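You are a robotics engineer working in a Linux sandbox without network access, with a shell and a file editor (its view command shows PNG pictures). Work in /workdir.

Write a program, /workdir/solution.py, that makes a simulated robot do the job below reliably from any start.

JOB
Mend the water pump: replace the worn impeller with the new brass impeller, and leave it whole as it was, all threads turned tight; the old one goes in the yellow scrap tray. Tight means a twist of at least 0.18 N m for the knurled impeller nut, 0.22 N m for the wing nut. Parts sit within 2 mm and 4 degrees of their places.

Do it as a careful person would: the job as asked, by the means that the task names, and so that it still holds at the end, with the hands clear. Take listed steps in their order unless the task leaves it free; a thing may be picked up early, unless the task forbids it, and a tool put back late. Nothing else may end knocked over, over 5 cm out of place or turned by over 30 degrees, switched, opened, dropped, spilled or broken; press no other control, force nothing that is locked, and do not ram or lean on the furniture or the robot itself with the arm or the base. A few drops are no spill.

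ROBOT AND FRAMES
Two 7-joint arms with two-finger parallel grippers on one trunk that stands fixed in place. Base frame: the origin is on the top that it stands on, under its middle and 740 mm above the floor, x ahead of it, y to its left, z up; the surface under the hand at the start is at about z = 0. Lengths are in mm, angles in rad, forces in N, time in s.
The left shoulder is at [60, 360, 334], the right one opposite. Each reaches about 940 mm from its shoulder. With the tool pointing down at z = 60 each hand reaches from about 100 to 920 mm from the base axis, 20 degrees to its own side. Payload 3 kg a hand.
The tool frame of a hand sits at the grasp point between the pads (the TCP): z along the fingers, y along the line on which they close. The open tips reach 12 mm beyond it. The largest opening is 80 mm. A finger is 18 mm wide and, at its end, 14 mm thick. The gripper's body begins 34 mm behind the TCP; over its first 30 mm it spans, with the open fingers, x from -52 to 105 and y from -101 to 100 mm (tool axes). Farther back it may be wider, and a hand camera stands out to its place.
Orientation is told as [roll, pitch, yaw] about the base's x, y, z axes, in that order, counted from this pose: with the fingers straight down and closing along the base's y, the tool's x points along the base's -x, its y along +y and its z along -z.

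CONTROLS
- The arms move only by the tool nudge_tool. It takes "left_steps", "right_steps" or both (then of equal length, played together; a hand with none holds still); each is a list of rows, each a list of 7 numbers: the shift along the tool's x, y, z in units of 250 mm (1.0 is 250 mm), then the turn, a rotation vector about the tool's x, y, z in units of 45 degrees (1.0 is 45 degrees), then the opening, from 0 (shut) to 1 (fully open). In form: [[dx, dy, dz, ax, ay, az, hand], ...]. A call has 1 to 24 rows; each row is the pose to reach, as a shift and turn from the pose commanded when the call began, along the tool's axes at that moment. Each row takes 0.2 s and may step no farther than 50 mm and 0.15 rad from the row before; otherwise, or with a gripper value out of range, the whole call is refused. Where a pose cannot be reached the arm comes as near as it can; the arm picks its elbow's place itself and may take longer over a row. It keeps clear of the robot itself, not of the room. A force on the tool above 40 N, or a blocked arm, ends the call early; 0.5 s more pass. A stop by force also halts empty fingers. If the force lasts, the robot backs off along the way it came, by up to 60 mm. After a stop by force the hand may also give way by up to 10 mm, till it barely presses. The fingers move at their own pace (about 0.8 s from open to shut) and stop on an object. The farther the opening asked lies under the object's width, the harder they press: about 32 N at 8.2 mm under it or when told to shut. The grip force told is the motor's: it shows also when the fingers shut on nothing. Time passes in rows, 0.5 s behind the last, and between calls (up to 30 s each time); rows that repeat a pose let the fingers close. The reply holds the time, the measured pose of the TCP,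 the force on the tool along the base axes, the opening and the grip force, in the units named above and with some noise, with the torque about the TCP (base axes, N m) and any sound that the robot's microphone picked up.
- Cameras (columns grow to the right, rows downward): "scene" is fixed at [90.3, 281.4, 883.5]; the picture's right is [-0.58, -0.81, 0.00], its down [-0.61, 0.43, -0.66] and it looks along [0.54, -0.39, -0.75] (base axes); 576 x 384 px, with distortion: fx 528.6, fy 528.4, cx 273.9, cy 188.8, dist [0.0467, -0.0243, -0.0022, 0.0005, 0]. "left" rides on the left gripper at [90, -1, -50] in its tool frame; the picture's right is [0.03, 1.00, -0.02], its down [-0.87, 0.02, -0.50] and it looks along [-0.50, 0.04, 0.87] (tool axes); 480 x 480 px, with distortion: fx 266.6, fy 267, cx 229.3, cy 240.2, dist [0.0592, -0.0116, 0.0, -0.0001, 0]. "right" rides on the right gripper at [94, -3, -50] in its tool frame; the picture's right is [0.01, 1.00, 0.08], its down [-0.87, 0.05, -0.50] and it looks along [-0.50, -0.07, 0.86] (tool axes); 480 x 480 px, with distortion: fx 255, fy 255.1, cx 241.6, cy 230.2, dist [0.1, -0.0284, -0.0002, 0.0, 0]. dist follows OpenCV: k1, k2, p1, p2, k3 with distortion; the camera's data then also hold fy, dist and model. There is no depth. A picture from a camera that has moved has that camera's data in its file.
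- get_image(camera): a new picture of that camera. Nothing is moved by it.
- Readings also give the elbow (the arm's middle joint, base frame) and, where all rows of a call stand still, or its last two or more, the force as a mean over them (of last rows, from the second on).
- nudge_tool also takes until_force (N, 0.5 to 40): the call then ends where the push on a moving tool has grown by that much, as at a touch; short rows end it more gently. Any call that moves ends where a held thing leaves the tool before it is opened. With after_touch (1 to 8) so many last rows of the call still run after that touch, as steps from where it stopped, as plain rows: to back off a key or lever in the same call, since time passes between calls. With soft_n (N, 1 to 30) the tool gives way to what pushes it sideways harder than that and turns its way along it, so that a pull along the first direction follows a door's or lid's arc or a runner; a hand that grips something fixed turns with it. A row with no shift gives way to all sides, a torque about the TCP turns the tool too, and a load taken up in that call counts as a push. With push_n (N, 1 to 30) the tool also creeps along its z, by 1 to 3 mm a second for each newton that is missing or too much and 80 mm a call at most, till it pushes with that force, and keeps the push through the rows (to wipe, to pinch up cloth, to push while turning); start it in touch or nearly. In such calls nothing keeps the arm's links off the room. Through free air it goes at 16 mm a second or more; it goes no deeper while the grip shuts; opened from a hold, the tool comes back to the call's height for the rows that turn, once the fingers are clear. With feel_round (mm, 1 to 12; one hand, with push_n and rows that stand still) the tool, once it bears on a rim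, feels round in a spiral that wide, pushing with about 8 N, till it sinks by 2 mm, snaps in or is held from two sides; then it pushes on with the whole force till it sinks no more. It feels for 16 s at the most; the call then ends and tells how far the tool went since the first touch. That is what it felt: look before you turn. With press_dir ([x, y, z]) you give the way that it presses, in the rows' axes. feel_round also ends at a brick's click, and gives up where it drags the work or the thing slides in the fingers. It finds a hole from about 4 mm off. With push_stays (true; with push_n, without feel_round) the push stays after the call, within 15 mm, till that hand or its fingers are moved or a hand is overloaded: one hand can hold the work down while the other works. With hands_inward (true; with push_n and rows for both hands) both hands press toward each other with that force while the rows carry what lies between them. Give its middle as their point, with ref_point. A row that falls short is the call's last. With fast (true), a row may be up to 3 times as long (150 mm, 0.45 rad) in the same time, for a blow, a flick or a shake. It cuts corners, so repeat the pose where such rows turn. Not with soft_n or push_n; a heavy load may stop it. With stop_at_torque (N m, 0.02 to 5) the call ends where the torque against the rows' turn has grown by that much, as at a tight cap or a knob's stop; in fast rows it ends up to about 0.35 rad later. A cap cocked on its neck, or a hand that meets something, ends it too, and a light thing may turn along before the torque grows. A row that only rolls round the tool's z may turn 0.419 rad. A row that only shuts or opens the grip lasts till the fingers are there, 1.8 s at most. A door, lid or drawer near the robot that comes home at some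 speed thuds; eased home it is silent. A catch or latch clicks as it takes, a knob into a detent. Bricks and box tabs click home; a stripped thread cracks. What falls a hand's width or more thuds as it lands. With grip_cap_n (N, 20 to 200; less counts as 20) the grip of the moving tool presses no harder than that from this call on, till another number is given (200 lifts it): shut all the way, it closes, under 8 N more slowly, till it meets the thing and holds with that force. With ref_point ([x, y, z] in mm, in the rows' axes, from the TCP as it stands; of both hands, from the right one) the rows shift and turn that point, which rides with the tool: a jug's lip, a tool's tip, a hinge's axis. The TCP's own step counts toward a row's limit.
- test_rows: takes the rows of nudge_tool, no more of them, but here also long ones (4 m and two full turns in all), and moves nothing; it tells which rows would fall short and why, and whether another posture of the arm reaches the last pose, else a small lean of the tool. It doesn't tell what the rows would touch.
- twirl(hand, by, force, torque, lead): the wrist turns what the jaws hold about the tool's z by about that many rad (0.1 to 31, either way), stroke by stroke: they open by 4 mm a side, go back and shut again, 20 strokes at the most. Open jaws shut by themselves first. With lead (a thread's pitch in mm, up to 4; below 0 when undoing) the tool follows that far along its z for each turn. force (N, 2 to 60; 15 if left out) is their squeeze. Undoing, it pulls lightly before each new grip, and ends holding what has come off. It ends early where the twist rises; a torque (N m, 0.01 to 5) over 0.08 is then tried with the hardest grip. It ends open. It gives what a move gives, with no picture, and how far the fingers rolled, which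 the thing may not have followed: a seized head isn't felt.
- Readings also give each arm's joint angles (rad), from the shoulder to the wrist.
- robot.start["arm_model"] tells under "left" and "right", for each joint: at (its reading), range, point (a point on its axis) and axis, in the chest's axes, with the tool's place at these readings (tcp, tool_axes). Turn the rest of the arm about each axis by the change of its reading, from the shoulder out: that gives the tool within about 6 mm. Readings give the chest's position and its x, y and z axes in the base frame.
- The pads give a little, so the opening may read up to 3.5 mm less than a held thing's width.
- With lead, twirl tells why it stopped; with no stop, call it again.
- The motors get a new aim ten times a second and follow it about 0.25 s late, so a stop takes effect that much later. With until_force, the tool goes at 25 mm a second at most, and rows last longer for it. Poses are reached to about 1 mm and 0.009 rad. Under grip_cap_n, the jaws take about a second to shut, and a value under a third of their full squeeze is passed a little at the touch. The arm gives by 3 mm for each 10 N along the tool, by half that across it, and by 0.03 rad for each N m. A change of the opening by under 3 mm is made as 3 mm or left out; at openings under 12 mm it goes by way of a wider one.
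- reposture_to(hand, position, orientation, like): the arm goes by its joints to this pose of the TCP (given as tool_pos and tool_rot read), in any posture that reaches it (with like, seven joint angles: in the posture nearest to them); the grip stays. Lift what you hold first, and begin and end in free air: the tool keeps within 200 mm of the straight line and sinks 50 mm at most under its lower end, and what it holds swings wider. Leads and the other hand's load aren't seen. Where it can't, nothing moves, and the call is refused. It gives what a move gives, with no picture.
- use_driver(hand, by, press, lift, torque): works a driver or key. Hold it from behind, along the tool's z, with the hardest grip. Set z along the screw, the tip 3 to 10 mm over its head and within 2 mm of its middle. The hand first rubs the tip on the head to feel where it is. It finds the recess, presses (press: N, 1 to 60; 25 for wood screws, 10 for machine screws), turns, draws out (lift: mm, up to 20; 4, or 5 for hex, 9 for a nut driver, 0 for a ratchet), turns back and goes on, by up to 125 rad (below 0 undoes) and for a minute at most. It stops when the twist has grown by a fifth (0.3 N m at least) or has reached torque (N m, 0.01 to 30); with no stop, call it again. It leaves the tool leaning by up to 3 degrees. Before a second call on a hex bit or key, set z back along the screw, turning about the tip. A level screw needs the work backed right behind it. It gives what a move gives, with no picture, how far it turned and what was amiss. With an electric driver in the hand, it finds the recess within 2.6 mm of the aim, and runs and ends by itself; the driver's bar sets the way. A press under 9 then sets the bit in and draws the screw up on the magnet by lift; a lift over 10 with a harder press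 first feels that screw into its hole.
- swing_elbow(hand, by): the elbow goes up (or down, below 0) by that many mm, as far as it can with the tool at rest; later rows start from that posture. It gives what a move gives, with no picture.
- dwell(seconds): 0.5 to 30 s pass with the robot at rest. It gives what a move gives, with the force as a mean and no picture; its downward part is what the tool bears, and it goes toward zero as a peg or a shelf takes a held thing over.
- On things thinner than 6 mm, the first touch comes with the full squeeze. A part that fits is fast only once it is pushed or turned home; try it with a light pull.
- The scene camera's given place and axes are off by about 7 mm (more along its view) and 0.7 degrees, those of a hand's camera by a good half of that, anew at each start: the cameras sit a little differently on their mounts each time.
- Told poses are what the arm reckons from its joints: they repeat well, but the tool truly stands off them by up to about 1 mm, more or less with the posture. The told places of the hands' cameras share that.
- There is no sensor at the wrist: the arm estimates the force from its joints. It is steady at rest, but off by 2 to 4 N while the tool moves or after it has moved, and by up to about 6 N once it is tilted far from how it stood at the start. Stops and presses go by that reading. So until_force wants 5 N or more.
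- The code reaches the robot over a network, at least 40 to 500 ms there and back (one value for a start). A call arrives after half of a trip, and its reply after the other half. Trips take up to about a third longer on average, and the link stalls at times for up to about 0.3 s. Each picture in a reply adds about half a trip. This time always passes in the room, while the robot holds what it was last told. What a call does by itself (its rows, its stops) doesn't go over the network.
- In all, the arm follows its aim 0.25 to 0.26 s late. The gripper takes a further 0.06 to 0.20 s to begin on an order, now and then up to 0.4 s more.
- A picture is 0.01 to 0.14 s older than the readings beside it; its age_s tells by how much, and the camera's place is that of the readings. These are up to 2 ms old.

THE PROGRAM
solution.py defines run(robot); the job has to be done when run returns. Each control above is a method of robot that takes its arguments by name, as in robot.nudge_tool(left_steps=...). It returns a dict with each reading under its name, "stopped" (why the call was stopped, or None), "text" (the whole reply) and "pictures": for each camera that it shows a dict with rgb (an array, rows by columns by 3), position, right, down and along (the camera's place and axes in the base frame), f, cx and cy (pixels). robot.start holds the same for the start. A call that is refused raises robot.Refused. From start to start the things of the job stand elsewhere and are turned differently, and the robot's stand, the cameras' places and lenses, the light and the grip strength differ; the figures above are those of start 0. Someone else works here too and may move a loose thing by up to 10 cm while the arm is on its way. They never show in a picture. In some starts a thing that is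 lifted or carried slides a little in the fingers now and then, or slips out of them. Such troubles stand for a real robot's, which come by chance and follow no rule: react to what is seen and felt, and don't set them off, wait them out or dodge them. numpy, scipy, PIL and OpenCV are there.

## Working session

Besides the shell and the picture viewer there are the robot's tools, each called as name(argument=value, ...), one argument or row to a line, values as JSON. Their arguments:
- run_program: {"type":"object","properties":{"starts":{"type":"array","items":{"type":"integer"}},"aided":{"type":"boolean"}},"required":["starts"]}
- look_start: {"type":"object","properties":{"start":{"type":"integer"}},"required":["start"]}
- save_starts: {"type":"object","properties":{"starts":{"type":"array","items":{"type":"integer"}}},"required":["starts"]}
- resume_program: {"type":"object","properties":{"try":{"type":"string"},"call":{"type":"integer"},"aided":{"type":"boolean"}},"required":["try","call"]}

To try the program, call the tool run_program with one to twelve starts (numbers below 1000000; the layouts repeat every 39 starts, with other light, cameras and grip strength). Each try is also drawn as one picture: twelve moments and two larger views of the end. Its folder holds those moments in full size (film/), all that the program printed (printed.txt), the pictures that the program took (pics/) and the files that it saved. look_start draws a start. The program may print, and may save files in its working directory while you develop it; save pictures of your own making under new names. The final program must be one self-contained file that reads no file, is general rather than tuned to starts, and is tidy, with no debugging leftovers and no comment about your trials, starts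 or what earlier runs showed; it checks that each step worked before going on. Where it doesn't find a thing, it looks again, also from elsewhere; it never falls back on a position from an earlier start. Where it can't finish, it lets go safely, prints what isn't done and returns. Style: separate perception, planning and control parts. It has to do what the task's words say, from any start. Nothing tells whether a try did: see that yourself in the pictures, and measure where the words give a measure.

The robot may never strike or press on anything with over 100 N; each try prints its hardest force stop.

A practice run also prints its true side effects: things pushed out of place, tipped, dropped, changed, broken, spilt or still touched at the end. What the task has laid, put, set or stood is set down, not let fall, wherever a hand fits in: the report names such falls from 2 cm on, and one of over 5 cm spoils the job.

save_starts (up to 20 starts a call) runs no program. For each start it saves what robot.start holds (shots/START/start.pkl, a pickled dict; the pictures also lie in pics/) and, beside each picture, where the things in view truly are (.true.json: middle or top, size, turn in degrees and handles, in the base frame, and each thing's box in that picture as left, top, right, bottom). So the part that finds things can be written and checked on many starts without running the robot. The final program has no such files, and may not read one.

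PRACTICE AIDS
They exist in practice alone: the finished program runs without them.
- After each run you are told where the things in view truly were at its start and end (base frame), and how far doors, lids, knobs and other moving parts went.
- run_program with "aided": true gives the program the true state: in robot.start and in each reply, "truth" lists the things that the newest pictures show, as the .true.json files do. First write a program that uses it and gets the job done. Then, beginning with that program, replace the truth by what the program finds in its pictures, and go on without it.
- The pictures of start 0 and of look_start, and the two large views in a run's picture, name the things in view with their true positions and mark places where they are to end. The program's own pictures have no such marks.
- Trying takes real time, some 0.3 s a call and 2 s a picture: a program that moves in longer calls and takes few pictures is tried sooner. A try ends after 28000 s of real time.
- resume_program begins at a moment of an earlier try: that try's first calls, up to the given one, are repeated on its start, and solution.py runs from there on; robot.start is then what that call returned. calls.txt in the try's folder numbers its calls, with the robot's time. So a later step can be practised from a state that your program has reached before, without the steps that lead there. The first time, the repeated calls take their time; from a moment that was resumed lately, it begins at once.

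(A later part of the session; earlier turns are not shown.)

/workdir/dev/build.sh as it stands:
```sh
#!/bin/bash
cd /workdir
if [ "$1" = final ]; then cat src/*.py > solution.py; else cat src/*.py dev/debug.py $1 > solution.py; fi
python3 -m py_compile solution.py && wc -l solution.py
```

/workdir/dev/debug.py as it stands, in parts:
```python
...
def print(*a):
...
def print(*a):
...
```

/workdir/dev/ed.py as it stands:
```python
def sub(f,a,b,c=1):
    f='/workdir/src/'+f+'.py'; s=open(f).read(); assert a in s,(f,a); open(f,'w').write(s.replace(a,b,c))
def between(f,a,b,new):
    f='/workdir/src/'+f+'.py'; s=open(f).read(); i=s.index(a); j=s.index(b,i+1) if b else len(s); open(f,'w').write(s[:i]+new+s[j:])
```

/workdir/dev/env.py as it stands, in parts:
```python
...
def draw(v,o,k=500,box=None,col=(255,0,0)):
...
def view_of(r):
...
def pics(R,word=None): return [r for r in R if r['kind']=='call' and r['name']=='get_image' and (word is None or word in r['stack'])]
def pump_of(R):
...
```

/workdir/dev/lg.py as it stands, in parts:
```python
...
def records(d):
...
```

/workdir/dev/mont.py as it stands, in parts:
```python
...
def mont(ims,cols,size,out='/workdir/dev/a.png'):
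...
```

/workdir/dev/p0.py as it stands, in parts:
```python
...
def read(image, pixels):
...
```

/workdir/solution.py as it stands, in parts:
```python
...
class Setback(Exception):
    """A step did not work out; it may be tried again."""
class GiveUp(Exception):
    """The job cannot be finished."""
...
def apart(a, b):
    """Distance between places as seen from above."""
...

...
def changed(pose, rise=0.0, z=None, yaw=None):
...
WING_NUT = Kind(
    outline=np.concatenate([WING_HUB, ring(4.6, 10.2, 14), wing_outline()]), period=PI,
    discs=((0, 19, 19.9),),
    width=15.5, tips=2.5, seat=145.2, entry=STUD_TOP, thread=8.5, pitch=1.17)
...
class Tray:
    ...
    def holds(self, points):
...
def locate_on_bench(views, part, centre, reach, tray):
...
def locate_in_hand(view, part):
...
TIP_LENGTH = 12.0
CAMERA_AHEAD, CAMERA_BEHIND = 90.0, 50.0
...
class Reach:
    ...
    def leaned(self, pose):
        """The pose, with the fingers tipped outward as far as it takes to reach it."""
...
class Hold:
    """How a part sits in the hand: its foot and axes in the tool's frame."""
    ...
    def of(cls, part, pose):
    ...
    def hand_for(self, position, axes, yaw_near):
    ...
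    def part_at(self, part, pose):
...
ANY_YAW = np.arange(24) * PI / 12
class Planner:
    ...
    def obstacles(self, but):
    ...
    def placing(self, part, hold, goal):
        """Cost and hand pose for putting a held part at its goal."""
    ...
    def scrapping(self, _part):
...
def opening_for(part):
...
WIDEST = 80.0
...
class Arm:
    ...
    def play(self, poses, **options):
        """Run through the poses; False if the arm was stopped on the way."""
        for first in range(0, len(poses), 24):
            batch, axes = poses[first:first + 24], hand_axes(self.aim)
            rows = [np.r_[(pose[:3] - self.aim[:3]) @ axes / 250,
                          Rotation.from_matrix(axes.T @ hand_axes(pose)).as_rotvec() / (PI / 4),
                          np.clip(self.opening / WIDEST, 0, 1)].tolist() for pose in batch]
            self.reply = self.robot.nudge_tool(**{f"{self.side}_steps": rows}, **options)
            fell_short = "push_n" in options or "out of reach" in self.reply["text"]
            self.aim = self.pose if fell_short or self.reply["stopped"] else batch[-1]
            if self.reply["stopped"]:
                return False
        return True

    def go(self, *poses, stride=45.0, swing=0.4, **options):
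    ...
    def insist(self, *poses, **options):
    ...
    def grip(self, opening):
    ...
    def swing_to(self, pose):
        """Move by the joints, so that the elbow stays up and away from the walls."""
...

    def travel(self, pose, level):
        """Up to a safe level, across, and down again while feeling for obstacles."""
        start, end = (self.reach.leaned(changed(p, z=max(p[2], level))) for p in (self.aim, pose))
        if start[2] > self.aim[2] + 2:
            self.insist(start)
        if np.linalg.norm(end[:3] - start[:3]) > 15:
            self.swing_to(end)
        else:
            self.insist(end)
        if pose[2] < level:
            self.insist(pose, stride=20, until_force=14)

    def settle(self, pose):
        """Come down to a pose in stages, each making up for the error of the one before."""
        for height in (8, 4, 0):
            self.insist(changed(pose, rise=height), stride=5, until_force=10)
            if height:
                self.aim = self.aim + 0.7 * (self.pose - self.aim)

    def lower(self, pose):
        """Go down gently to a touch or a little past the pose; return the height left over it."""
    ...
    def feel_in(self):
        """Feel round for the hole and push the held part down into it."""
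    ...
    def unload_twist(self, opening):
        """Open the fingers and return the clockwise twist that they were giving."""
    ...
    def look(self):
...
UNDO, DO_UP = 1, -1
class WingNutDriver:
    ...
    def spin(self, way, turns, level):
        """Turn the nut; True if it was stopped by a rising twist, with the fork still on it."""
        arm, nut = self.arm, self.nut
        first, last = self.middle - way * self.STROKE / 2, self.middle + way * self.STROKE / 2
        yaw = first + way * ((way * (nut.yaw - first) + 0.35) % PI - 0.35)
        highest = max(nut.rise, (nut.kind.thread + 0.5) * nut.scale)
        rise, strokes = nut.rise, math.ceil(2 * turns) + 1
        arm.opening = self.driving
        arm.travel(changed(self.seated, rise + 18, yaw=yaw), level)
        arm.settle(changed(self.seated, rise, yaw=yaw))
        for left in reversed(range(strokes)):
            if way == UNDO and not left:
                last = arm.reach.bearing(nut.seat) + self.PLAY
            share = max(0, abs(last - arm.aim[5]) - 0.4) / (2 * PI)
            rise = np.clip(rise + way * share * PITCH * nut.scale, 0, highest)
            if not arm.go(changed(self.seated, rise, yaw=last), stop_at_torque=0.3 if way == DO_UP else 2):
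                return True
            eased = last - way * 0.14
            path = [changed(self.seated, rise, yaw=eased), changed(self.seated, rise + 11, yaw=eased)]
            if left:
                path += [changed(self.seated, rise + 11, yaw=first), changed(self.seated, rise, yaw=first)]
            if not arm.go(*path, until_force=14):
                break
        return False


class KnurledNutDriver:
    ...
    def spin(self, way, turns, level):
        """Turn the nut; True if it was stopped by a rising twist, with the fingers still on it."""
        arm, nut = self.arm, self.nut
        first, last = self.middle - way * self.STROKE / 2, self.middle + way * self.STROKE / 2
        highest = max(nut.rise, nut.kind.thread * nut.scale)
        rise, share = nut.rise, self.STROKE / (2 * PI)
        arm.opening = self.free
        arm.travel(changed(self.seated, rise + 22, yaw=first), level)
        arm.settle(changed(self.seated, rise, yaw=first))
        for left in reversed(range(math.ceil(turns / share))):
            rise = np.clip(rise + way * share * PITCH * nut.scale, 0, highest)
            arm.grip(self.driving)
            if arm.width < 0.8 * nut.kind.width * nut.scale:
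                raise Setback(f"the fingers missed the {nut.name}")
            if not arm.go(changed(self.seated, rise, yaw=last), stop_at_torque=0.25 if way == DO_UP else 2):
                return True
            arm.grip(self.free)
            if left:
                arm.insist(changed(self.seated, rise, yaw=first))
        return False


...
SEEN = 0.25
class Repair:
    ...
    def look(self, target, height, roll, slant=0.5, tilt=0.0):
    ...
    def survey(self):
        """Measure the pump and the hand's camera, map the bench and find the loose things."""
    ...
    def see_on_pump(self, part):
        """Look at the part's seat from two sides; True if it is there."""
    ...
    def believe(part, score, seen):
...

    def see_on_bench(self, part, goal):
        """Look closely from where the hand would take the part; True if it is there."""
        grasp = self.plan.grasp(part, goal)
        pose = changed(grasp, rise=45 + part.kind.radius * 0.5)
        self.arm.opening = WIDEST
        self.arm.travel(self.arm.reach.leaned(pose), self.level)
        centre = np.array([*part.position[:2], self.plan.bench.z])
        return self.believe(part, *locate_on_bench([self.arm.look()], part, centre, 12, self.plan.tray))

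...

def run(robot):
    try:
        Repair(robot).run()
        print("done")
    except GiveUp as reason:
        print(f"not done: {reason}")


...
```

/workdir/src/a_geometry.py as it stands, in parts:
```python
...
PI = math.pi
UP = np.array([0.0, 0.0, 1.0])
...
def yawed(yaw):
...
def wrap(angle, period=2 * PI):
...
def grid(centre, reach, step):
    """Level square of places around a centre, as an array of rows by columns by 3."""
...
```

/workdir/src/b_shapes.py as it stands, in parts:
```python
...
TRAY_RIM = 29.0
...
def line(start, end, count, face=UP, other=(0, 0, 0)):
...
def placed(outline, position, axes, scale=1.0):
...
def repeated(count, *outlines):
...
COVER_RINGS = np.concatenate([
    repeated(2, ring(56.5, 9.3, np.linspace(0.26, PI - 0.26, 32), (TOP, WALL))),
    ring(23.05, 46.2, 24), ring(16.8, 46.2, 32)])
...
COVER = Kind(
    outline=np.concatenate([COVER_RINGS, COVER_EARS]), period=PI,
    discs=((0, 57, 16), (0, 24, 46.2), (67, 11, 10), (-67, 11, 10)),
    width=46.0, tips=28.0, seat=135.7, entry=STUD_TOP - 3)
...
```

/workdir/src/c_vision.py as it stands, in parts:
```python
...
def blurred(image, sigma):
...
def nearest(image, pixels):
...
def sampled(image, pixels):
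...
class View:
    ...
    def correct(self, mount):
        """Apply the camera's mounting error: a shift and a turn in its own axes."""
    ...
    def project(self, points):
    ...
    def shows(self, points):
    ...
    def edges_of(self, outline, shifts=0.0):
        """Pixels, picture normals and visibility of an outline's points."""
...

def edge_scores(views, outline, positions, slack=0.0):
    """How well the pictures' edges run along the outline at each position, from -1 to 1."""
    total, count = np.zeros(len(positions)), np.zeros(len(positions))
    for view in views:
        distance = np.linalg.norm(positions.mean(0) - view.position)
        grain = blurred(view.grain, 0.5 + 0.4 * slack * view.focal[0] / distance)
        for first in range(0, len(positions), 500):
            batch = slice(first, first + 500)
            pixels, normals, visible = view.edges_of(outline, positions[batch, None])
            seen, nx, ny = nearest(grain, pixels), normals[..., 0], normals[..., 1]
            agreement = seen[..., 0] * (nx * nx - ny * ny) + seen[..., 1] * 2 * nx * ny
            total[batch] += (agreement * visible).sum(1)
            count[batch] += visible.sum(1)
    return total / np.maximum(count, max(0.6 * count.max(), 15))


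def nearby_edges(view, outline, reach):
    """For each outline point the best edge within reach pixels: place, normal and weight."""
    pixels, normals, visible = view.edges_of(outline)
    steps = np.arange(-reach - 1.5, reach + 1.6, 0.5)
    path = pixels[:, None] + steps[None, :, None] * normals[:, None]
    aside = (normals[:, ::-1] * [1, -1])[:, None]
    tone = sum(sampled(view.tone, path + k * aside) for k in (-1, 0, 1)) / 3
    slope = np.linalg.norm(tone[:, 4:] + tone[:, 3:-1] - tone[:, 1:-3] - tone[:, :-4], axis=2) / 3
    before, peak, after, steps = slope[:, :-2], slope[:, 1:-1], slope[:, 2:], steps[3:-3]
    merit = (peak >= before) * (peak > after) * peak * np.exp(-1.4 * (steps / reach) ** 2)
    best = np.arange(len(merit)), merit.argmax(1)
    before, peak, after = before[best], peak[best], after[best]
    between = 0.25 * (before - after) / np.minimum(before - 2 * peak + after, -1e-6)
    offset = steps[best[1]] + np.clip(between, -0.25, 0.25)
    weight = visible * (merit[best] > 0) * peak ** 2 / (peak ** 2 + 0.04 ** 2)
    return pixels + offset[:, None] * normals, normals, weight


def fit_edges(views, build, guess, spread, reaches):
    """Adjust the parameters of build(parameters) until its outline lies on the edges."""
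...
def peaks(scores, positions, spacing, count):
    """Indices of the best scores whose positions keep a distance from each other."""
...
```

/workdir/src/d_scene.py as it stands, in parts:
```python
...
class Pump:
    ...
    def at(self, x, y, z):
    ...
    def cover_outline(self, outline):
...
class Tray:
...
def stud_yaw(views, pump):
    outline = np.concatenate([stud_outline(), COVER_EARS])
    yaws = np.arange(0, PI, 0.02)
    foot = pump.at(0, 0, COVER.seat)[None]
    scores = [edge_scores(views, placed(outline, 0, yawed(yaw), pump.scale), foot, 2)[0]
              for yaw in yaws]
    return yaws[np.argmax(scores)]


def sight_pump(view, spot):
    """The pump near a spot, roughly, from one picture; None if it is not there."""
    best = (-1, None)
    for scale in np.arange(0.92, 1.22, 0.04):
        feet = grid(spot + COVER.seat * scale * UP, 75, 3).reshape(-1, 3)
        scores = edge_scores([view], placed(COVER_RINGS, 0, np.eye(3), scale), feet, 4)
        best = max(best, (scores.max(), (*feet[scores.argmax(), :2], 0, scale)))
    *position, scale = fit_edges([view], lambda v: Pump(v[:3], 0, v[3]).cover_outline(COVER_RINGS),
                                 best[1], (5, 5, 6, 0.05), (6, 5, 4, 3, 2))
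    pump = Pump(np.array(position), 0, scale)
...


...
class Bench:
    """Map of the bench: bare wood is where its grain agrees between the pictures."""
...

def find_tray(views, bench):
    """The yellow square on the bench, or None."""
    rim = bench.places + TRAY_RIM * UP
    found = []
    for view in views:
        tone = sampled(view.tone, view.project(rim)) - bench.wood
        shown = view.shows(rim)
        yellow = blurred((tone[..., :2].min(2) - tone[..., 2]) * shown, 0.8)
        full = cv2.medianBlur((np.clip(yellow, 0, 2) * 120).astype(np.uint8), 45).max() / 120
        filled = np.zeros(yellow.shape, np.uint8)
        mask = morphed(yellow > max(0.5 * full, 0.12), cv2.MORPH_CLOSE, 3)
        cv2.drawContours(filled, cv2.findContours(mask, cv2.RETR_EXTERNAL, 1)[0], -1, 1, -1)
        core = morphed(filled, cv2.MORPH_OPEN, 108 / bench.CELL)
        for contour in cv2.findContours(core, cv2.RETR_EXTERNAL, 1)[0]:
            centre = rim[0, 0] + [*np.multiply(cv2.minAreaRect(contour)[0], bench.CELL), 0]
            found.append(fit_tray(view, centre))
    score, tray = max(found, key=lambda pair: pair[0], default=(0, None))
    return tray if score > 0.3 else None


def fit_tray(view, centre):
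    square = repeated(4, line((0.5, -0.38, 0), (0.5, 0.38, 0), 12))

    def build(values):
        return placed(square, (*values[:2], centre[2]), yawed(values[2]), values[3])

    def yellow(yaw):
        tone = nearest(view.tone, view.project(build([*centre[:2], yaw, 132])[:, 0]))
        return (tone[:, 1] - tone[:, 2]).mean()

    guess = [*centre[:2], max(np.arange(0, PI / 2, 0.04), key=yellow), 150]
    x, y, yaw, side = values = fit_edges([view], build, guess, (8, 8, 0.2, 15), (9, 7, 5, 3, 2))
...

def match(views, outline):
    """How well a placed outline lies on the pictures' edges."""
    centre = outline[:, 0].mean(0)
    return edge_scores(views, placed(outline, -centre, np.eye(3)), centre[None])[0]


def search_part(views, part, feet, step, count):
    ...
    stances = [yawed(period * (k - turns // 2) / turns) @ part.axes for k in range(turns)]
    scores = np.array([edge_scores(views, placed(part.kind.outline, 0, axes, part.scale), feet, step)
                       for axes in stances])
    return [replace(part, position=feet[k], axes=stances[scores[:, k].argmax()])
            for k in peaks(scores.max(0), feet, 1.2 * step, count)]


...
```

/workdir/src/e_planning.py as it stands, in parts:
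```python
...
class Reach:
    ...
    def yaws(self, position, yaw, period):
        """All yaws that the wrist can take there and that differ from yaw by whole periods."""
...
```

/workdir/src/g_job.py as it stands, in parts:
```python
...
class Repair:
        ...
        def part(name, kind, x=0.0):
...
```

View /workdir/dev/a.png

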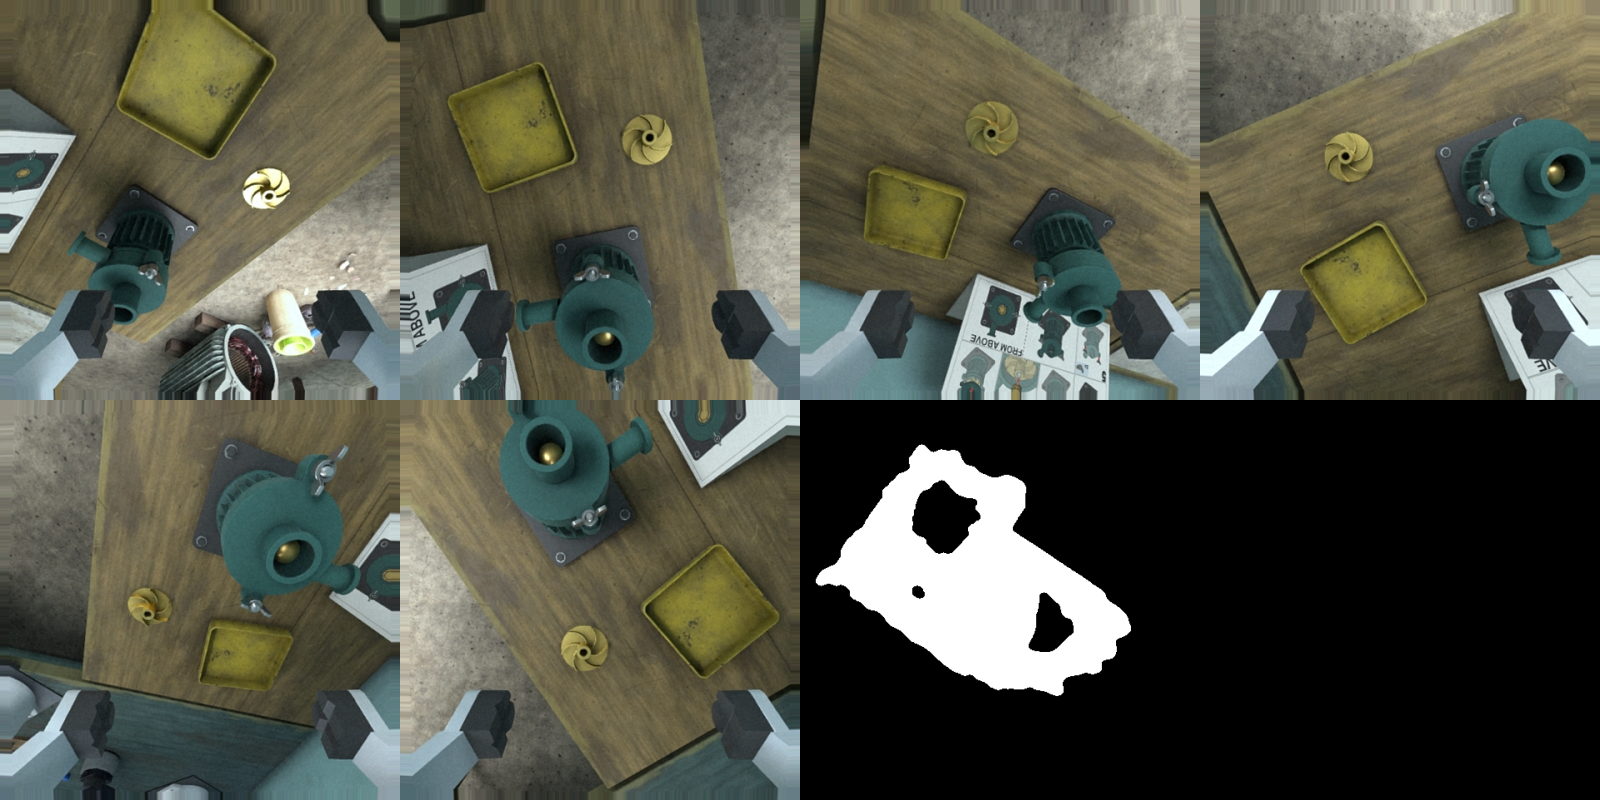

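```bash
cd /workdir; for s in 17 2 9 12; do python3 dev/lg.py 019_start$s see,stop | sed 's/np.float64//g;s/array//g' | sed -E 's/([0-9]\.[0-9]{3})[0-9]+/\1/g' | cut -c1-200; done; python3 dev/lg.py 019_start17 0 6 | cut -c1-150;  cat > dev/t1.py <<'E'
from env import *
R=records('019_start17'); pump,m=pump_of(R)
V=[view_of(r) for r in pics(R,'survey')]
for v in V: v.correct(m)
mont([draw(v,pump.cover_outline(COVER.outline),400,200) for v in V[:2]+V[-2:]],4,400)
E
cd dev; python3 t1.py
```

```text
4 SEE sight_pump {'position': ([759.7, 359.7,   0.5]), 'yaw': (0.6), 'scale': (1.016)}
16 SEE measure_pump [{'position': ([767.5, 356.4,  -3.9]), 'yaw': (0.609), 'scale': (1.056)}, ([-3.3,  2.6, -9.9,  0. ,  0. ,  0. ])]
24 SEE measure_pump [{'position': ([763.5, 354.3,  -3.3]), 'yaw': (0.607), 'scale': (1.025)}, ([-3.6,  2.3,  1.9,  0. ,  0. ,  0. ])]
24 SEE find_tray None
24 SEE survey brass impeller 0.71 [519.8 326.5  -3.9] rise -126.1 err [-0.2  0.5 -0.9] dyaw 0.6 tilt 0/0
4 SEE sight_pump {'position': ([717. , -43.1,   0.4]), 'yaw': (0.12), 'scale': (0.974)}
16 SEE measure_pump [{'position': ([722.3, -37.9, -11.1]), 'yaw': (0.136), 'scale': (0.989)}, ([ 2.8,  0.9,  7.7, -0. ,  0. ,  0. ])]
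24 SEE measure_pump [{'position': ([721.6, -37.8, -11.3]), 'yaw': (0.138), 'scale': (0.986)}, ([ 2. ,  0.9,  9.3, -0. , -0. ,  0. ])]
24 SEE find_tray {'position': ([ 436.3, -227.9,  -11.3]), 'yaw': (0.575), 'side': (142.026)}
24 SEE survey brass impeller 0.63 [662.6 115.2 -11.1] rise -120.7 err [-0.4 -0.8 -1.1] dyaw -0.1 tilt 0/0
28 SEE locate_on_seat first wing nut 0.53 [656.  -47.  134.1] rise 2.1 err [ 0.  -1.  -1.9] dyaw -0.1 tilt 0/0
4 SEE sight_pump {'position': ([ 711.5, -116.6,   -0.1]), 'yaw': (0.06), 'scale': (1.085)}
19 SEE measure_pump [{'position': ([ 704.3, -111. ,   -9.9]), 'yaw': (0.049), 'scale': (1.072)}, ([ 5. , -7.5, 11.5, -0. , -0. , -0. ])]
27 SEE measure_pump [{'position': ([ 706.2, -110.9,  -10.4]), 'yaw': (0.050), 'scale': (1.089)}, ([ 4.6, -6.4,  5.7, -0. , -0. , -0. ])]
27 SEE find_tray {'position': ([ 383.1, -201.6,  -10.4]), 'yaw': (1.637), 'side': (153.557)}
27 SEE survey brass impeller 0.68 [453.4 -12.9 -10.2] rise -133.2 err [ 0.4  0.1 -0.2] dyaw 2.1 tilt 0/0
31 SEE locate_on_seat first wing nut 0.56 [ 633.3 -114.9  149.4] rise 1.6 err [0.3 0.1 0.4] dyaw -0.2 tilt 0/0
5 SEE sight_pump {'position': ([ 620.3, -296.7,   -0.2]), 'yaw': (3.02), 'scale': (0.993)}
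20 SEE measure_pump [{'position': ([ 616.5, -292.6,   -6.7]), 'yaw': (6.151), 'scale': (1.033)}, ([  4.5,  -0. , -12.3,   0. ,   0. ,   0. ])]
28 SEE measure_pump [{'position': ([ 615.9, -292.6,   -6.2]), 'yaw': (6.149), 'scale': (1.027)}, ([  4.1,  -0.2, -11. ,   0. ,   0. ,   0. ])]
28 SEE find_tray {'position': ([ 322.9, -337.7,   -6.2]), 'yaw': (0.040), 'side': (146.299)}
28 SEE survey brass impeller 0.69 [ 421.5 -166.6   -5.9] rise -125.5 err [ 1.5 -1.6  0.1] dyaw -0.0 tilt 0/0
32 SEE locate_on_seat first wing nut 0.44 [ 547.4 -283.5  142.9] rise -0.2 err [ 1.4 -0.5 -0.1] dyaw 0.0 tilt 0/0
2 t6 look/travel/swing_to [762.5 359.4 379.8] 0.002 0.000 0.002 F[0. 0. 1.] Mz0.07 w80.1 g0  
3 t6 find_pump/look/travel [762.4 359.7 371.5] 0.002 0.000 0.002 F[2. 0. 0.] Mz0.22 w80.1 g0  
4 PIC survey/find_pump/look/look
4 SEE sight_pump {'position': array([759.7, 359.7,   0.5]), 'yaw': np.float64(0.6), 'scale': np.float64(1.016319652452045)}
5 t10 look/travel/swing_to [590.1 172.1 330.6] -0.004 -0.002 1.299 F[ 3.  0. -0.] Mz-0.02 w80.1 g0  
6 PIC survey/look/look
```

View /workdir/dev/a.png

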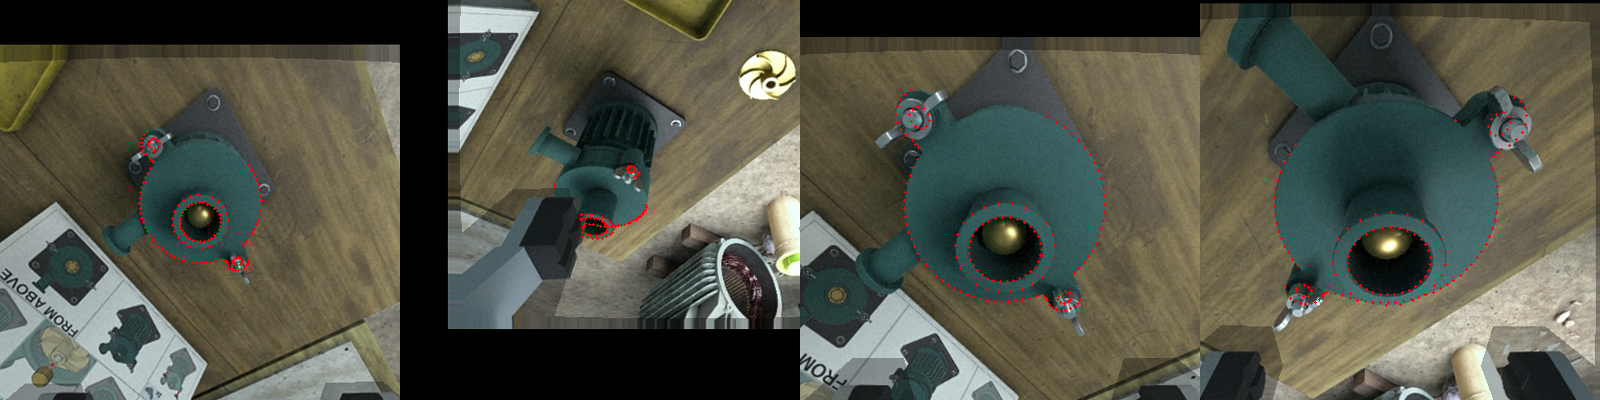

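```bash
cd /workdir/dev; python3 - <<'E'
from ed import *
between('d_scene','def find_tray','def match(','''def find_tray(views, bench):
    """The yellow square on the bench, or None."""
    floor = bench.places[::2, ::2] + 10 * UP
    total, count = np.zeros((2, *floor.shape[:2]))
    for view in views:
        tone, shown = sampled(view.tone, view.project(floor)) - bench.wood, view.shows(floor)
        total += np.clip(tone[..., :2].min(2) - tone[..., 2], 0, 0.6) * shown
        count += shown
    yellow = (blurred(total, 7) / (blurred(count, 7) + 0.15 * len(views))).ravel()
    rims = floor.reshape(-1, 3) + (TRAY_RIM - 10) * UP
    found = [(*fit_tray(views, rims[k]), yellow[k]) for k in peaks(yellow, rims, 150, 2)]
    score, tray, _ = max(found, key=lambda entry: entry[0] * entry[2])
    return tray if score > 0.3 else None


def fit_tray(views, centre):
    square = repeated(4, line((0.5, -0.38, 0), (0.5, 0.38, 0), 8))

    def build(values):
        return placed(square, (*values[:2], centre[2]), yawed(values[2]), values[3])

    places = grid(centre, 24, 4).reshape(-1, 3)
    shapes = [(yaw, side) for yaw in np.arange(0, PI / 2, 0.08) for side in range(135, 170, 8)]
    scores = edge_scores(views, [placed(square, 0, yawed(yaw), side) for yaw, side in shapes], places, 4)
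    shape, place = np.unravel_index(scores.argmax(), scores.shape)
    x, y, yaw, side = values = fit_edges(views, build, [*places[place, :2], *shapes[shape]],
                                         (4, 4, 0.1, 8), (5, 3, 2))
    return match(views, build(values)), Tray(np.array([x, y, centre[2] - TRAY_RIM]), yaw, side)


''')
between('c_vision','def edge_scores','def nearby_edges','''def edge_scores(views, outlines, positions, slack=0.0):
    """How well the pictures' edges run along each outline at each position, from -1 to 1."""
    total, count = np.zeros((2, len(outlines), len(positions)))
    for view in views:
        distance = np.linalg.norm(positions.mean(0) - view.position)
        grain = blurred(view.grain, 0.5 + 0.4 * slack * view.focal[0] / distance)
        for k, outline in enumerate(outlines):
            for first in range(0, len(positions), 500):
                batch = slice(first, first + 500)
                pixels, normals, visible = view.edges_of(outline, positions[batch, None])
                seen, nx, ny = nearest(grain, pixels), normals[..., 0], normals[..., 1]
                agreement = seen[..., 0] * (nx * nx - ny * ny) + seen[..., 1] * 2 * nx * ny
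                total[k, batch] += (agreement * visible).sum(1)
                count[k, batch] += visible.sum(1)
    return total / np.maximum(count, np.maximum(0.6 * count.max(1, keepdims=True), 15))


''')
sub('d_scene','''    foot = pump.at(0, 0, COVER.seat)[None]
    scores = [edge_scores(views, placed(outline, 0, yawed(yaw), pump.scale), foot, 2)[0]
              for yaw in yaws]
    return yaws[np.argmax(scores)]
''','''    outlines = [placed(outline, 0, yawed(yaw), pump.scale) for yaw in yaws]
    return yaws[edge_scores(views, outlines, pump.at(0, 0, COVER.seat)[None], 2).argmax()]
''')
sub('d_scene','edge_scores([view], placed(COVER_RINGS, 0, np.eye(3), scale), feet, 4)','edge_scores([view], [placed(COVER_RINGS, 0, np.eye(3), scale)], feet, 4)')
sub('d_scene','edge_scores(views, placed(outline, -centre, np.eye(3)), centre[None])[0]','edge_scores(views, [placed(outline, -centre, np.eye(3))], centre[None])[0, 0]')
sub('d_scene','''    scores = np.array([edge_scores(views, placed(part.kind.outline, 0, axes, part.scale), feet, step)
                       for axes in stances])
''','''    outlines = [placed(part.kind.outline, 0, axes, part.scale) for axes in stances]
    scores = edge_scores(views, outlines, feet, step)
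''')
E
cat > t_tray.py <<'E'
from env import *
import env
_f=fit_tray
def ft(v,c):
    r=_f(v,c); print('%.2f'%r[0],end=' '); return r
env.fit_tray=ft
for d in sum([sorted(glob.glob('/workdir/runs/'+a)) for a in sys.argv[1:]],[]):
    R=records(d); pump,m=pump_of(R)
    V=[view_of(r) for r in pics(R,'survey')][-10:]
    for v in V: v.correct(m)
    b=Bench(V,pump); print(d[-11:],end=' ')
    for W in [V[:6]]+[[view_of(r)] for r in pics(R) if r['stack'][-3] in('scrap','put_in_tray')][:1]:
        t0=time.time(); t=find_tray(W,b); T=[x for v in W for x in v.truth if x['name']=='yellow scrap tray'][0]
        print(t and ((t.position-T['centre'])[:2].round(1),round(t.side-T['size'][0]),round(np.degrees(wrap(t.yaw-np.radians(T['yaw']),PI/2)))),'%.1fs'%(time.time()-t0),end=' | ')
    print()
E
python3 t_tray.py '018*' '019_start[129]*'
```

```text
/018_start0 0.89 0.53 (array([-1.2, -2.3]), -2, 0) 0.8s | 0.81 0.10 (array([-0.1,  0.5]), -6, 0) 0.1s | 
/018_start1 0.87 0.20 (array([-1.9, -2. ]), -2, 0) 0.8s | 0.69 0.41 (array([-1.6, -1.8]), -2, 0) 0.1s | 
/018_start5 0.84 0.15 (array([ 2.1, -0.3]), -2, -1) 0.8s | 0.85 0.29 (array([ 0.6, -2.4]), -2, -1) 0.2s | 
/018_start8 0.84 0.17 (array([-3.6, -2. ]), -2, 0) 0.8s | 0.83 0.48 (array([-1.2, -0.3]), -4, 0) 0.1s | 
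019_start12 0.80 0.11 (array([ 2.9, -2.5]), -2, 0) 0.8s | 
019_start17 0.84 0.09 (array([-0.3, -2.6]), -3, 0) 0.8s | 
/019_start2 0.81 0.45 (array([-0.6, -4.2]), -3, 0) 0.8s | 
/019_start9 0.82 0.13 (array([-0.8, -0.4]), 2, 0) 0.8s | 
```

```bash
cd /workdir/dev; cat > e1.py <<'E'
from ed import *
sub('d_scene','return tray if score > 0.3','return tray if score > 0.55')
sub('g_job','share * PITCH * nut.scale','share * nut.kind.pitch * nut.scale',2)
sub('g_job','stop_at_torque=0.25 if','stop_at_torque=0.5 if')
sub('f_control','''            if self.reply["stopped"]:
                return False
        return True
''','''            if self.stopped():
                return False
        return True

    def stopped(self):
        if "left the tool" in str(self.reply["stopped"]):
            raise Setback("it slipped out of the fingers")
        return bool(self.reply["stopped"])
''')
sub('f_control','''        if self.reply["stopped"]:
            raise Setback("the arm was stopped on its way")
''','''        if self.stopped():
            raise Setback("the arm was stopped on its way")
''')
between('f_control','    def travel(','    def settle','''    def travel(self, pose, level, free_down_to=np.inf):
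        """Up to a safe level, across, and down again while feeling for obstacles."""
        start, end = (self.reach.leaned(changed(p, z=max(p[2], level))) for p in (self.aim, pose))
        if start[2] > self.aim[2] + 2 or self.opening > self.width + 3:
            self.insist(start)
        if np.linalg.norm(end[:3] - start[:3]) > 25:
            self.swing_to(end)
        else:
            self.insist(end)
        if max(pose[2], free_down_to) < level - 30:
            self.insist(self.reach.leaned(changed(pose, z=max(pose[2], free_down_to))), stride=20)
        if pose[2] < self.aim[2]:
            self.insist(pose, stride=20, until_force=14)

''')
between('g_job','    def see_on_bench','def run(robot)','''    def reach_to(self, pose, hang=TIP_LENGTH):
        """Bring the hand to a pose, passing over everything unless it is nearly there."""
        arm = self.arm
        nearby = apart(arm.aim, pose) < 20 and abs(arm.aim[5] - pose[5]) < 0.15
        level = arm.aim[2] if nearby else self.level + max(0, hang - 25)
        near_pump = apart(pose, self.plan.pump.position) < 170
        arm.travel(arm.reach.leaned(pose), level, np.inf if near_pump else self.plan.bench.z + 75 + hang)

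    def see_on_bench(self, part, goal):
        """Look closely from where the hand would take the part; True if it is there."""
        arm = self.arm
        beside = np.linalg.norm(arm.aim[:3] - part.position) < 80
        pose = arm.aim if beside else self.plan.grasp(part, goal)
        arm.opening = opening_for(part)
        self.reach_to(changed(pose, z=part.position[2] + part.kind.height + part.kind.radius / 2 + 42))
        arm.grip(WIDEST)
        centre = np.array([*part.position[:2], self.plan.bench.z])
        return self.believe(part, *locate_on_bench([arm.look()], part, centre, 14, self.plan.tray))

    def find(self, part, goal_for):
        for attempt in range(4):
            if self.see_on_pump(part) if part.on_pump else self.see_on_bench(part, goal_for(part)):
                return
            centre = np.array([*part.position[:2], self.plan.bench.z])
            self.arm.opening = WIDEST
            views = [self.look(centre, self.level + CAMERA_BEHIND, roll + 0.4 * attempt, 0.3) for roll in (-2, 0.5)]
            self.believe(part, *locate_on_bench(views, part, centre, 140, self.plan.tray))
        raise GiveUp(f"the {part.name} was not found")

    def driver(self, nut):
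        return (WingNutDriver if nut.kind is WING_NUT else KnurledNutDriver)(self.arm, nut)

    def unscrew(self, nut):
        driver = self.driver(nut)
        turns = max(0.0, nut.kind.thread - nut.rise / nut.scale) / nut.kind.pitch + 1
        driver.spin(UNDO, turns, self.level)
        self.arm.grip(driver.free)

    def screw_down(self, nut):
        """Turn a nut down its thread; return the twist that it took at the end."""
        arm, driver, twist = self.arm, self.driver(nut), 0.0
        if driver.spin(DO_UP, max(nut.rise, 0) / (nut.kind.pitch * nut.scale) + 0.7, self.level):
            for more in (0.15, 0.33, 0.1, 0.2):
                arm.grip(driver.driving)
                arm.go(changed(arm.aim, yaw=arm.aim[5] - more), swing=0.05)
                twist = max(twist, arm.unload_twist(driver.free))
                if twist >= driver.AIMED:
                    break
        return twist

    def take(self, part, goal_for):
        """Free a part from its thread if need be, grip it and lift it."""
        arm = self.arm
        if part.on_pump and part.kind.thread:
            self.unscrew(part)
            self.find(part, goal_for)
        grasp = self.plan.grasp(part, goal_for(part))
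        arm.opening = opening_for(part)
        self.reach_to(changed(grasp, rise=(part.kind.height - part.kind.tips) * part.scale + 8))
        arm.settle(grasp)
        arm.grip(0)
        if abs(arm.width - part.kind.width * part.scale) > 3.5:
            raise Setback("the fingers missed it")
        hold = Hold.of(part, arm.pose)
        hold.position[1] = 0
        if not arm.go(changed(grasp, rise=8), stride=1.6, until_force=14):
            arm.go(grasp)
            raise Setback("it does not come away")
        self.held, self.hold = part, hold
        if part.on_pump:
            arm.insist(changed(grasp, rise=20 if part.kind.thread else 48), stride=5, until_force=14)

    def check_hold(self):
        """See how the part sits in the fingers now."""
        pose = self.arm.pose
        score, seen = locate_in_hand(self.arm.look(), self.hold.part_at(self.held, pose))
        if score > SEEN:
            self.hold = Hold.of(seen, pose)

    def carry(self, part, goal, clear):
        """Bring the held part to a height over its goal; return the hand's pose at the goal."""
        cost, pose = self.plan.placing(part, self.hold, goal)
        if cost >= 1000:
            raise Setback("the hand cannot put it there")
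        self.reach_to(changed(pose, rise=clear + 14), self.hold.position[2])
        self.check_hold()
        there = self.hold.part_at(part, pose)
        yaw = there.yaw if goal.yaws is ANY_YAW else min(goal.yaws, key=lambda yaw: abs(wrap(yaw - there.yaw)))
        pose = self.hold.hand_for(goal.position, yawed(yaw), pose[5])
        self.arm.settle(changed(pose, rise=clear))
        return pose

    def height_over(self, goal):
        self.check_hold()
        return self.hold.part_at(self.held, self.arm.pose).position[2] - goal.position[2]

    def release(self):
        part = self.held
        there = self.hold.part_at(part, self.arm.pose)
        part.position, part.axes = there.position, yawed(there.yaw)
        self.arm.grip(opening_for(part) - 4)
        self.held = self.hold = None
        self.arm.go(changed(self.arm.aim, rise=25), stride=7)

    def set_down(self, part, goal):
        pose = self.carry(part, goal, 5)
        if self.arm.lower(pose) > 4 and self.height_over(goal) > 4:
            raise Setback("something lies under it")
        self.release()

    def put_on(self, part, goal):
        arm, kind = self.arm, part.kind
        depth = (kind.entry - kind.seat - kind.thread) * part.scale
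        slack = min(0.45 * depth, 3.5)
        pose = self.carry(part, goal, depth + 3)
        if arm.lower(pose) > slack:
            arm.feel_in()
            if self.height_over(goal) > slack:
                raise Setback("it does not go on")
        self.release()

    def transfer(self, part, goal_for, put, arrived):
        """Take a part and put it at its goal, till it is seen to have arrived."""
        upset = False
        for _ in range(14):
            try:
                if upset:
                    self.recover()
                    upset = False
                if not self.held:
                    self.find(part, goal_for)
                    if arrived(part):
                        return
                    self.take(part, goal_for)
                put(part, goal_for(part))
            except Setback as setback:
                print(f"{part.name}: {setback}; trying again")
                upset = True
        raise GiveUp(f"the {part.name} could not be put in its place")

    def recover(self):
        arm, part = self.arm, self.held
        if part:
            arm.grip(0)
            if arm.width < 0.6 * part.kind.width * part.scale:
                there = self.hold.part_at(part, arm.pose)
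                over_seat = apart(there.position, part.seat) < 10
                part.position = part.seat if over_seat else np.array([*there.position[:2], self.plan.bench.z])
                part.axes = yawed(there.yaw)
                self.held = self.hold = None
        if not self.held:
            arm.grip(max(arm.opening, arm.width + 12))
        arm.go(arm.reach.leaned(changed(arm.aim, z=max(arm.aim[2], self.level))), stride=15)

    def park(self, part):
        self.transfer(part, self.plan.parking, self.set_down, lambda part: not part.on_pump)

    def scrap(self, part):
        def put_in_tray(part, _goal):
            plan.tray = find_tray([self.look(plan.tray.position, self.level + 70, 0, 0.3)], plan.bench) or plan.tray
            self.set_down(part, plan.scrapping(part))

        plan = self.plan
        self.transfer(part, plan.scrapping, put_in_tray, lambda part: plan.tray.holds(part.position))

    def fit(self, part):
        def arrived(part):
            return part.on_pump and part.rise < (part.kind.thread + 2) * part.scale

        twist = 0.0
        for _ in range(7):
            self.transfer(part, self.plan.seating, self.put_on, arrived)
            if not part.kind.thread:
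                return
            if part.rise < 1.2 and twist >= self.driver(part).NEEDED:
                print(f"{part.name}: tight at {twist:.2f} N m")
                return
            twist = self.screw_down(part)
        raise GiveUp(f"the {part.name} does not come tight")

    def run(self):
        self.survey()
        for part in (*self.wing_nuts, self.cover, self.nut):
            self.park(part)
        self.scrap(self.worn)
        for part in (self.new, self.nut, self.cover, *self.wing_nuts):
            self.fit(part)
        self.look(self.plan.tray.position, 420, 0)


''')
sub('g_job','''            if left:
                arm.insist(changed(self.seated, rise, yaw=first))
        return False
''','''            if left:
                arm.insist(changed(self.seated, rise, yaw=first))
        return True
''')
E
python3 e1.py && cat > names.py <<'E'
"""undefined global names in solution.py"""
import dis,builtins,types
src=open('/workdir/solution.py').read().split('# ---- development harness')[0]; g={'__name__':'__main__'}; code=compile(src,'solution','exec'); exec(code,g)
used=set()
def walk(c):
    for i in dis.get_instructions(c):
        if i.opname.startswith('LOAD_') and isinstance(i.argval,str) and i.opname!='LOAD_CONST': used.add(i.argval)
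        if i.opname=='LOAD_GLOBAL' and i.argval not in g and not hasattr(builtins,i.argval): print('UNDEFINED',i.argval,c.co_name)
    for k in c.co_consts:
        if isinstance(k,types.CodeType): walk(k)
walk(code)
un=[n for n in g if n not in used and not n.startswith('__') and n!='run']+[f'{k}.{m}' for k,v in g.items() if isinstance(v,type) and v.__module__=='__main__' for m in vars(v) if not m.startswith('__') and m not in used]
if un: print('unused',un)
E
cd ..; echo 'python3 dev/names.py' >> dev/build.sh; dev/build.sh
```

```text
1435 solution.py
```

run_program(
  starts=[8,2,12,17],
  aided=true,
)

```text
start 8: the program ran to its end; ended at 1087 s after 565 calls; force stops 1, the hardest at 55 N; side effects: none; picture: runs/020_start8/film.png
truly, at the start (base frame, mm): new brass impeller middle [471.0, 48.0, 11.0], turned -100.0 degrees; pump inlet cover middle [739.0, -4.0, 169.0], turned -170.0 degrees; knurled impeller nut middle [739.0, -4.0, 170.0], turned -100.0 degrees; wing nut middle [811.0, 9.0, 166.0], turned 138.0 degrees; wing nut middle [667.0, -17.0, 167.0], turned 91.0 degrees; pan top [552.0, -94.0, 0.0], turned -176.0 degrees; yellow scrap tray middle [552.0, -94.0, 12.0], turned -176.0 degrees
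truly, at the end (base frame, mm): pump inlet cover middle [739.0, -4.0, 169.0], turned -169.0 degrees; knurled impeller nut middle [739.0, -4.0, 169.0], turned -94.0 degrees; wing nut middle [811.0, 9.0, 165.0], turned 148.0 degrees; wing nut middle [667.0, -17.0, 165.0], turned 131.0 degrees; worn impeller middle [553.0, -96.0, 15.0], turned -124.0 degrees; pan top [552.0, -94.0, 0.0], turned -176.0 degrees; yellow scrap tray middle [552.0, -94.0, 12.0], turned -176.0 degrees
565 done

start 2: the program ran to its end; ended at 558 s after 328 calls; force stops 0; side effects: none; picture: runs/020_start2/film.png
truly, at the start (base frame, mm): new brass impeller middle [663.0, 116.0, 3.0], turned 20.0 degrees; pump inlet cover middle [722.0, -37.0, 147.0], turned -172.0 degrees; knurled impeller nut middle [722.0, -37.0, 148.0], turned -99.0 degrees; wing nut middle [787.0, -28.0, 145.0], turned -142.0 degrees; wing nut middle [656.0, -46.0, 145.0], turned 37.0 degrees; pan top [437.0, -224.0, -6.0], turned -147.0 degrees; leaflet middle [856.0, -308.0, 116.0], turned -175.0 degrees
truly, at the end (base frame, mm): new brass impeller middle [663.0, 116.0, 3.0], turned 20.0 degrees; pump inlet cover middle [522.0, -17.0, 13.0], turned -172.0 degrees; knurled impeller nut middle [402.0, 73.0, 0.0], turned -124.0 degrees; wing nut middle [392.0, -87.0, 0.0], turned 90.0 degrees; wing nut middle [572.0, -157.0, 0.0], turned -135.0 degrees; worn impeller middle [437.0, -226.0, 7.0], turned -94.0 degrees; pan top [437.0, -224.0, -6.0], turned -147.0 degrees; yellow scrap tray middle [437.0, -224.0, 6.0], turned -147.0 degrees; leaflet middle [856.0, -308.0, 116.0], turned -175.0 degrees
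328 not done: the brass impeller could not be put in its place

start 12: the program ran to its end; ended at 593 s after 326 calls; force stops 0; side effects: wp old is still touched; picture: runs/020_start12/film.png
truly, at the start (base frame, mm): new brass impeller middle [420.0, -165.0, 7.0], turned 85.0 degrees; pump inlet cover middle [615.0, -292.0, 158.0], turned 172.0 degrees; knurled impeller nut middle [615.0, -292.0, 157.0], turned 172.0 degrees; wing nut middle [683.0, -302.0, 155.0], turned 25.0 degrees; wing nut middle [546.0, -283.0, 154.0], turned 172.0 degrees; pan top [320.0, -337.0, -2.0], turned -178.0 degrees; leaflet middle [569.0, -562.0, 132.0], turned 175.0 degrees; yellow scrap tray middle [320.0, -337.0, 9.0], turned -178.0 degrees
truly, at the end (base frame, mm): new brass impeller middle [420.0, -165.0, 7.0], turned 85.0 degrees; pump inlet cover middle [785.0, -193.0, 17.0], turned 172.0 degrees; knurled impeller nut middle [411.0, -83.0, 3.0], turned -16.0 degrees; wing nut middle [326.0, -152.0, 4.0], turned 150.0 degrees; wing nut middle [515.0, -143.0, 4.0], turned 15.0 degrees; worn impeller middle [322.0, -356.0, 172.0], turned 72.0 degrees; pan top [320.0, -337.0, -2.0], turned -178.0 degrees; yellow scrap tray middle [320.0, -337.0, 9.0], turned -178.0 degrees; leaflet middle [569.0, -562.0, 132.0], turned 175.0 degrees
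325 CRASH Refused('row 1 steps farther than a row can; nothing moved') ['play:932', '_call:1396', 'call:68', '_answer:54']

start 17: the program ran to its end; ended at 1038 s after 595 calls; force stops 0; side effects: none; picture: runs/020_start17/film.png
truly, at the start (base frame, mm): new brass impeller middle [520.0, 326.0, 10.0], turned -15.0 degrees; pump inlet cover middle [763.0, 354.0, 160.0], turned -145.0 degrees; knurled impeller nut middle [763.0, 354.0, 160.0], turned -145.0 degrees; wing nut middle [820.0, 394.0, 157.0], turned -150.0 degrees; wing nut middle [707.0, 315.0, 157.0], turned 119.0 degrees; pan top [594.0, 124.0, 1.0], turned -137.0 degrees
truly, at the end (base frame, mm): pump inlet cover middle [763.0, 354.0, 160.0], turned 177.0 degrees; knurled impeller nut middle [763.0, 354.0, 160.0], turned -162.0 degrees; wing nut middle [820.0, 394.0, 156.0], turned 162.0 degrees; wing nut middle [707.0, 315.0, 156.0], turned -33.0 degrees; worn impeller middle [595.0, 123.0, 15.0], turned -172.0 degrees; pan top [594.0, 124.0, 1.0], turned -137.0 degrees; yellow scrap tray middle [594.0, 124.0, 13.0], turned -137.0 degrees
595 done
```

```bash
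cd /workdir; for d in runs/020_*; do echo $d; python3 dev/lg.py $(basename $d) print | cut -c1-170; done
```

```text
runs/020_start12
281 PRINT knurled nut: it slipped out of the fingers; trying again
325 PRINT CRASH Refused('row 1 steps farther than a row can; nothing moved') ['play:932', '_call:1396', 'call:68', '_answer:54']
runs/020_start17
359 PRINT knurled nut: it slipped out of the fingers; trying again
441 PRINT knurled nut: tight at 0.32 N m
530 PRINT first wing nut: tight at 1.41 N m
593 PRINT second wing nut: tight at 0.59 N m
595 PRINT done
runs/020_start2
302 PRINT brass impeller: the hand cannot get at the brass impeller; trying again
304 PRINT brass impeller: the hand cannot get at the brass impeller; trying again
306 PRINT brass impeller: the hand cannot get at the brass impeller; trying again
308 PRINT brass impeller: the hand cannot get at the brass impeller; trying again
310 PRINT brass impeller: the hand cannot get at the brass impeller; trying again
312 PRINT brass impeller: the hand cannot get at the brass impeller; trying again
314 PRINT brass impeller: the hand cannot get at the brass impeller; trying again
316 PRINT brass impeller: the hand cannot get at the brass impeller; trying again
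318 PRINT brass impeller: the hand cannot get at the brass impeller; trying again
320 PRINT brass impeller: the hand cannot get at the brass impeller; trying again
322 PRINT brass impeller: the hand cannot get at the brass impeller; trying again
324 PRINT brass impeller: the hand cannot get at the brass impeller; trying again
326 PRINT brass impeller: the hand cannot get at the brass impeller; trying again
328 PRINT brass impeller: the hand cannot get at the brass impeller; trying again
328 PRINT not done: the brass impeller could not be put in its place
runs/020_start8
398 PRINT knurled nut: tight at 0.41 N m
495 PRINT first wing nut: tight at 1.01 N m
563 PRINT second wing nut: tight at 0.94 N m
565 PRINT done
```

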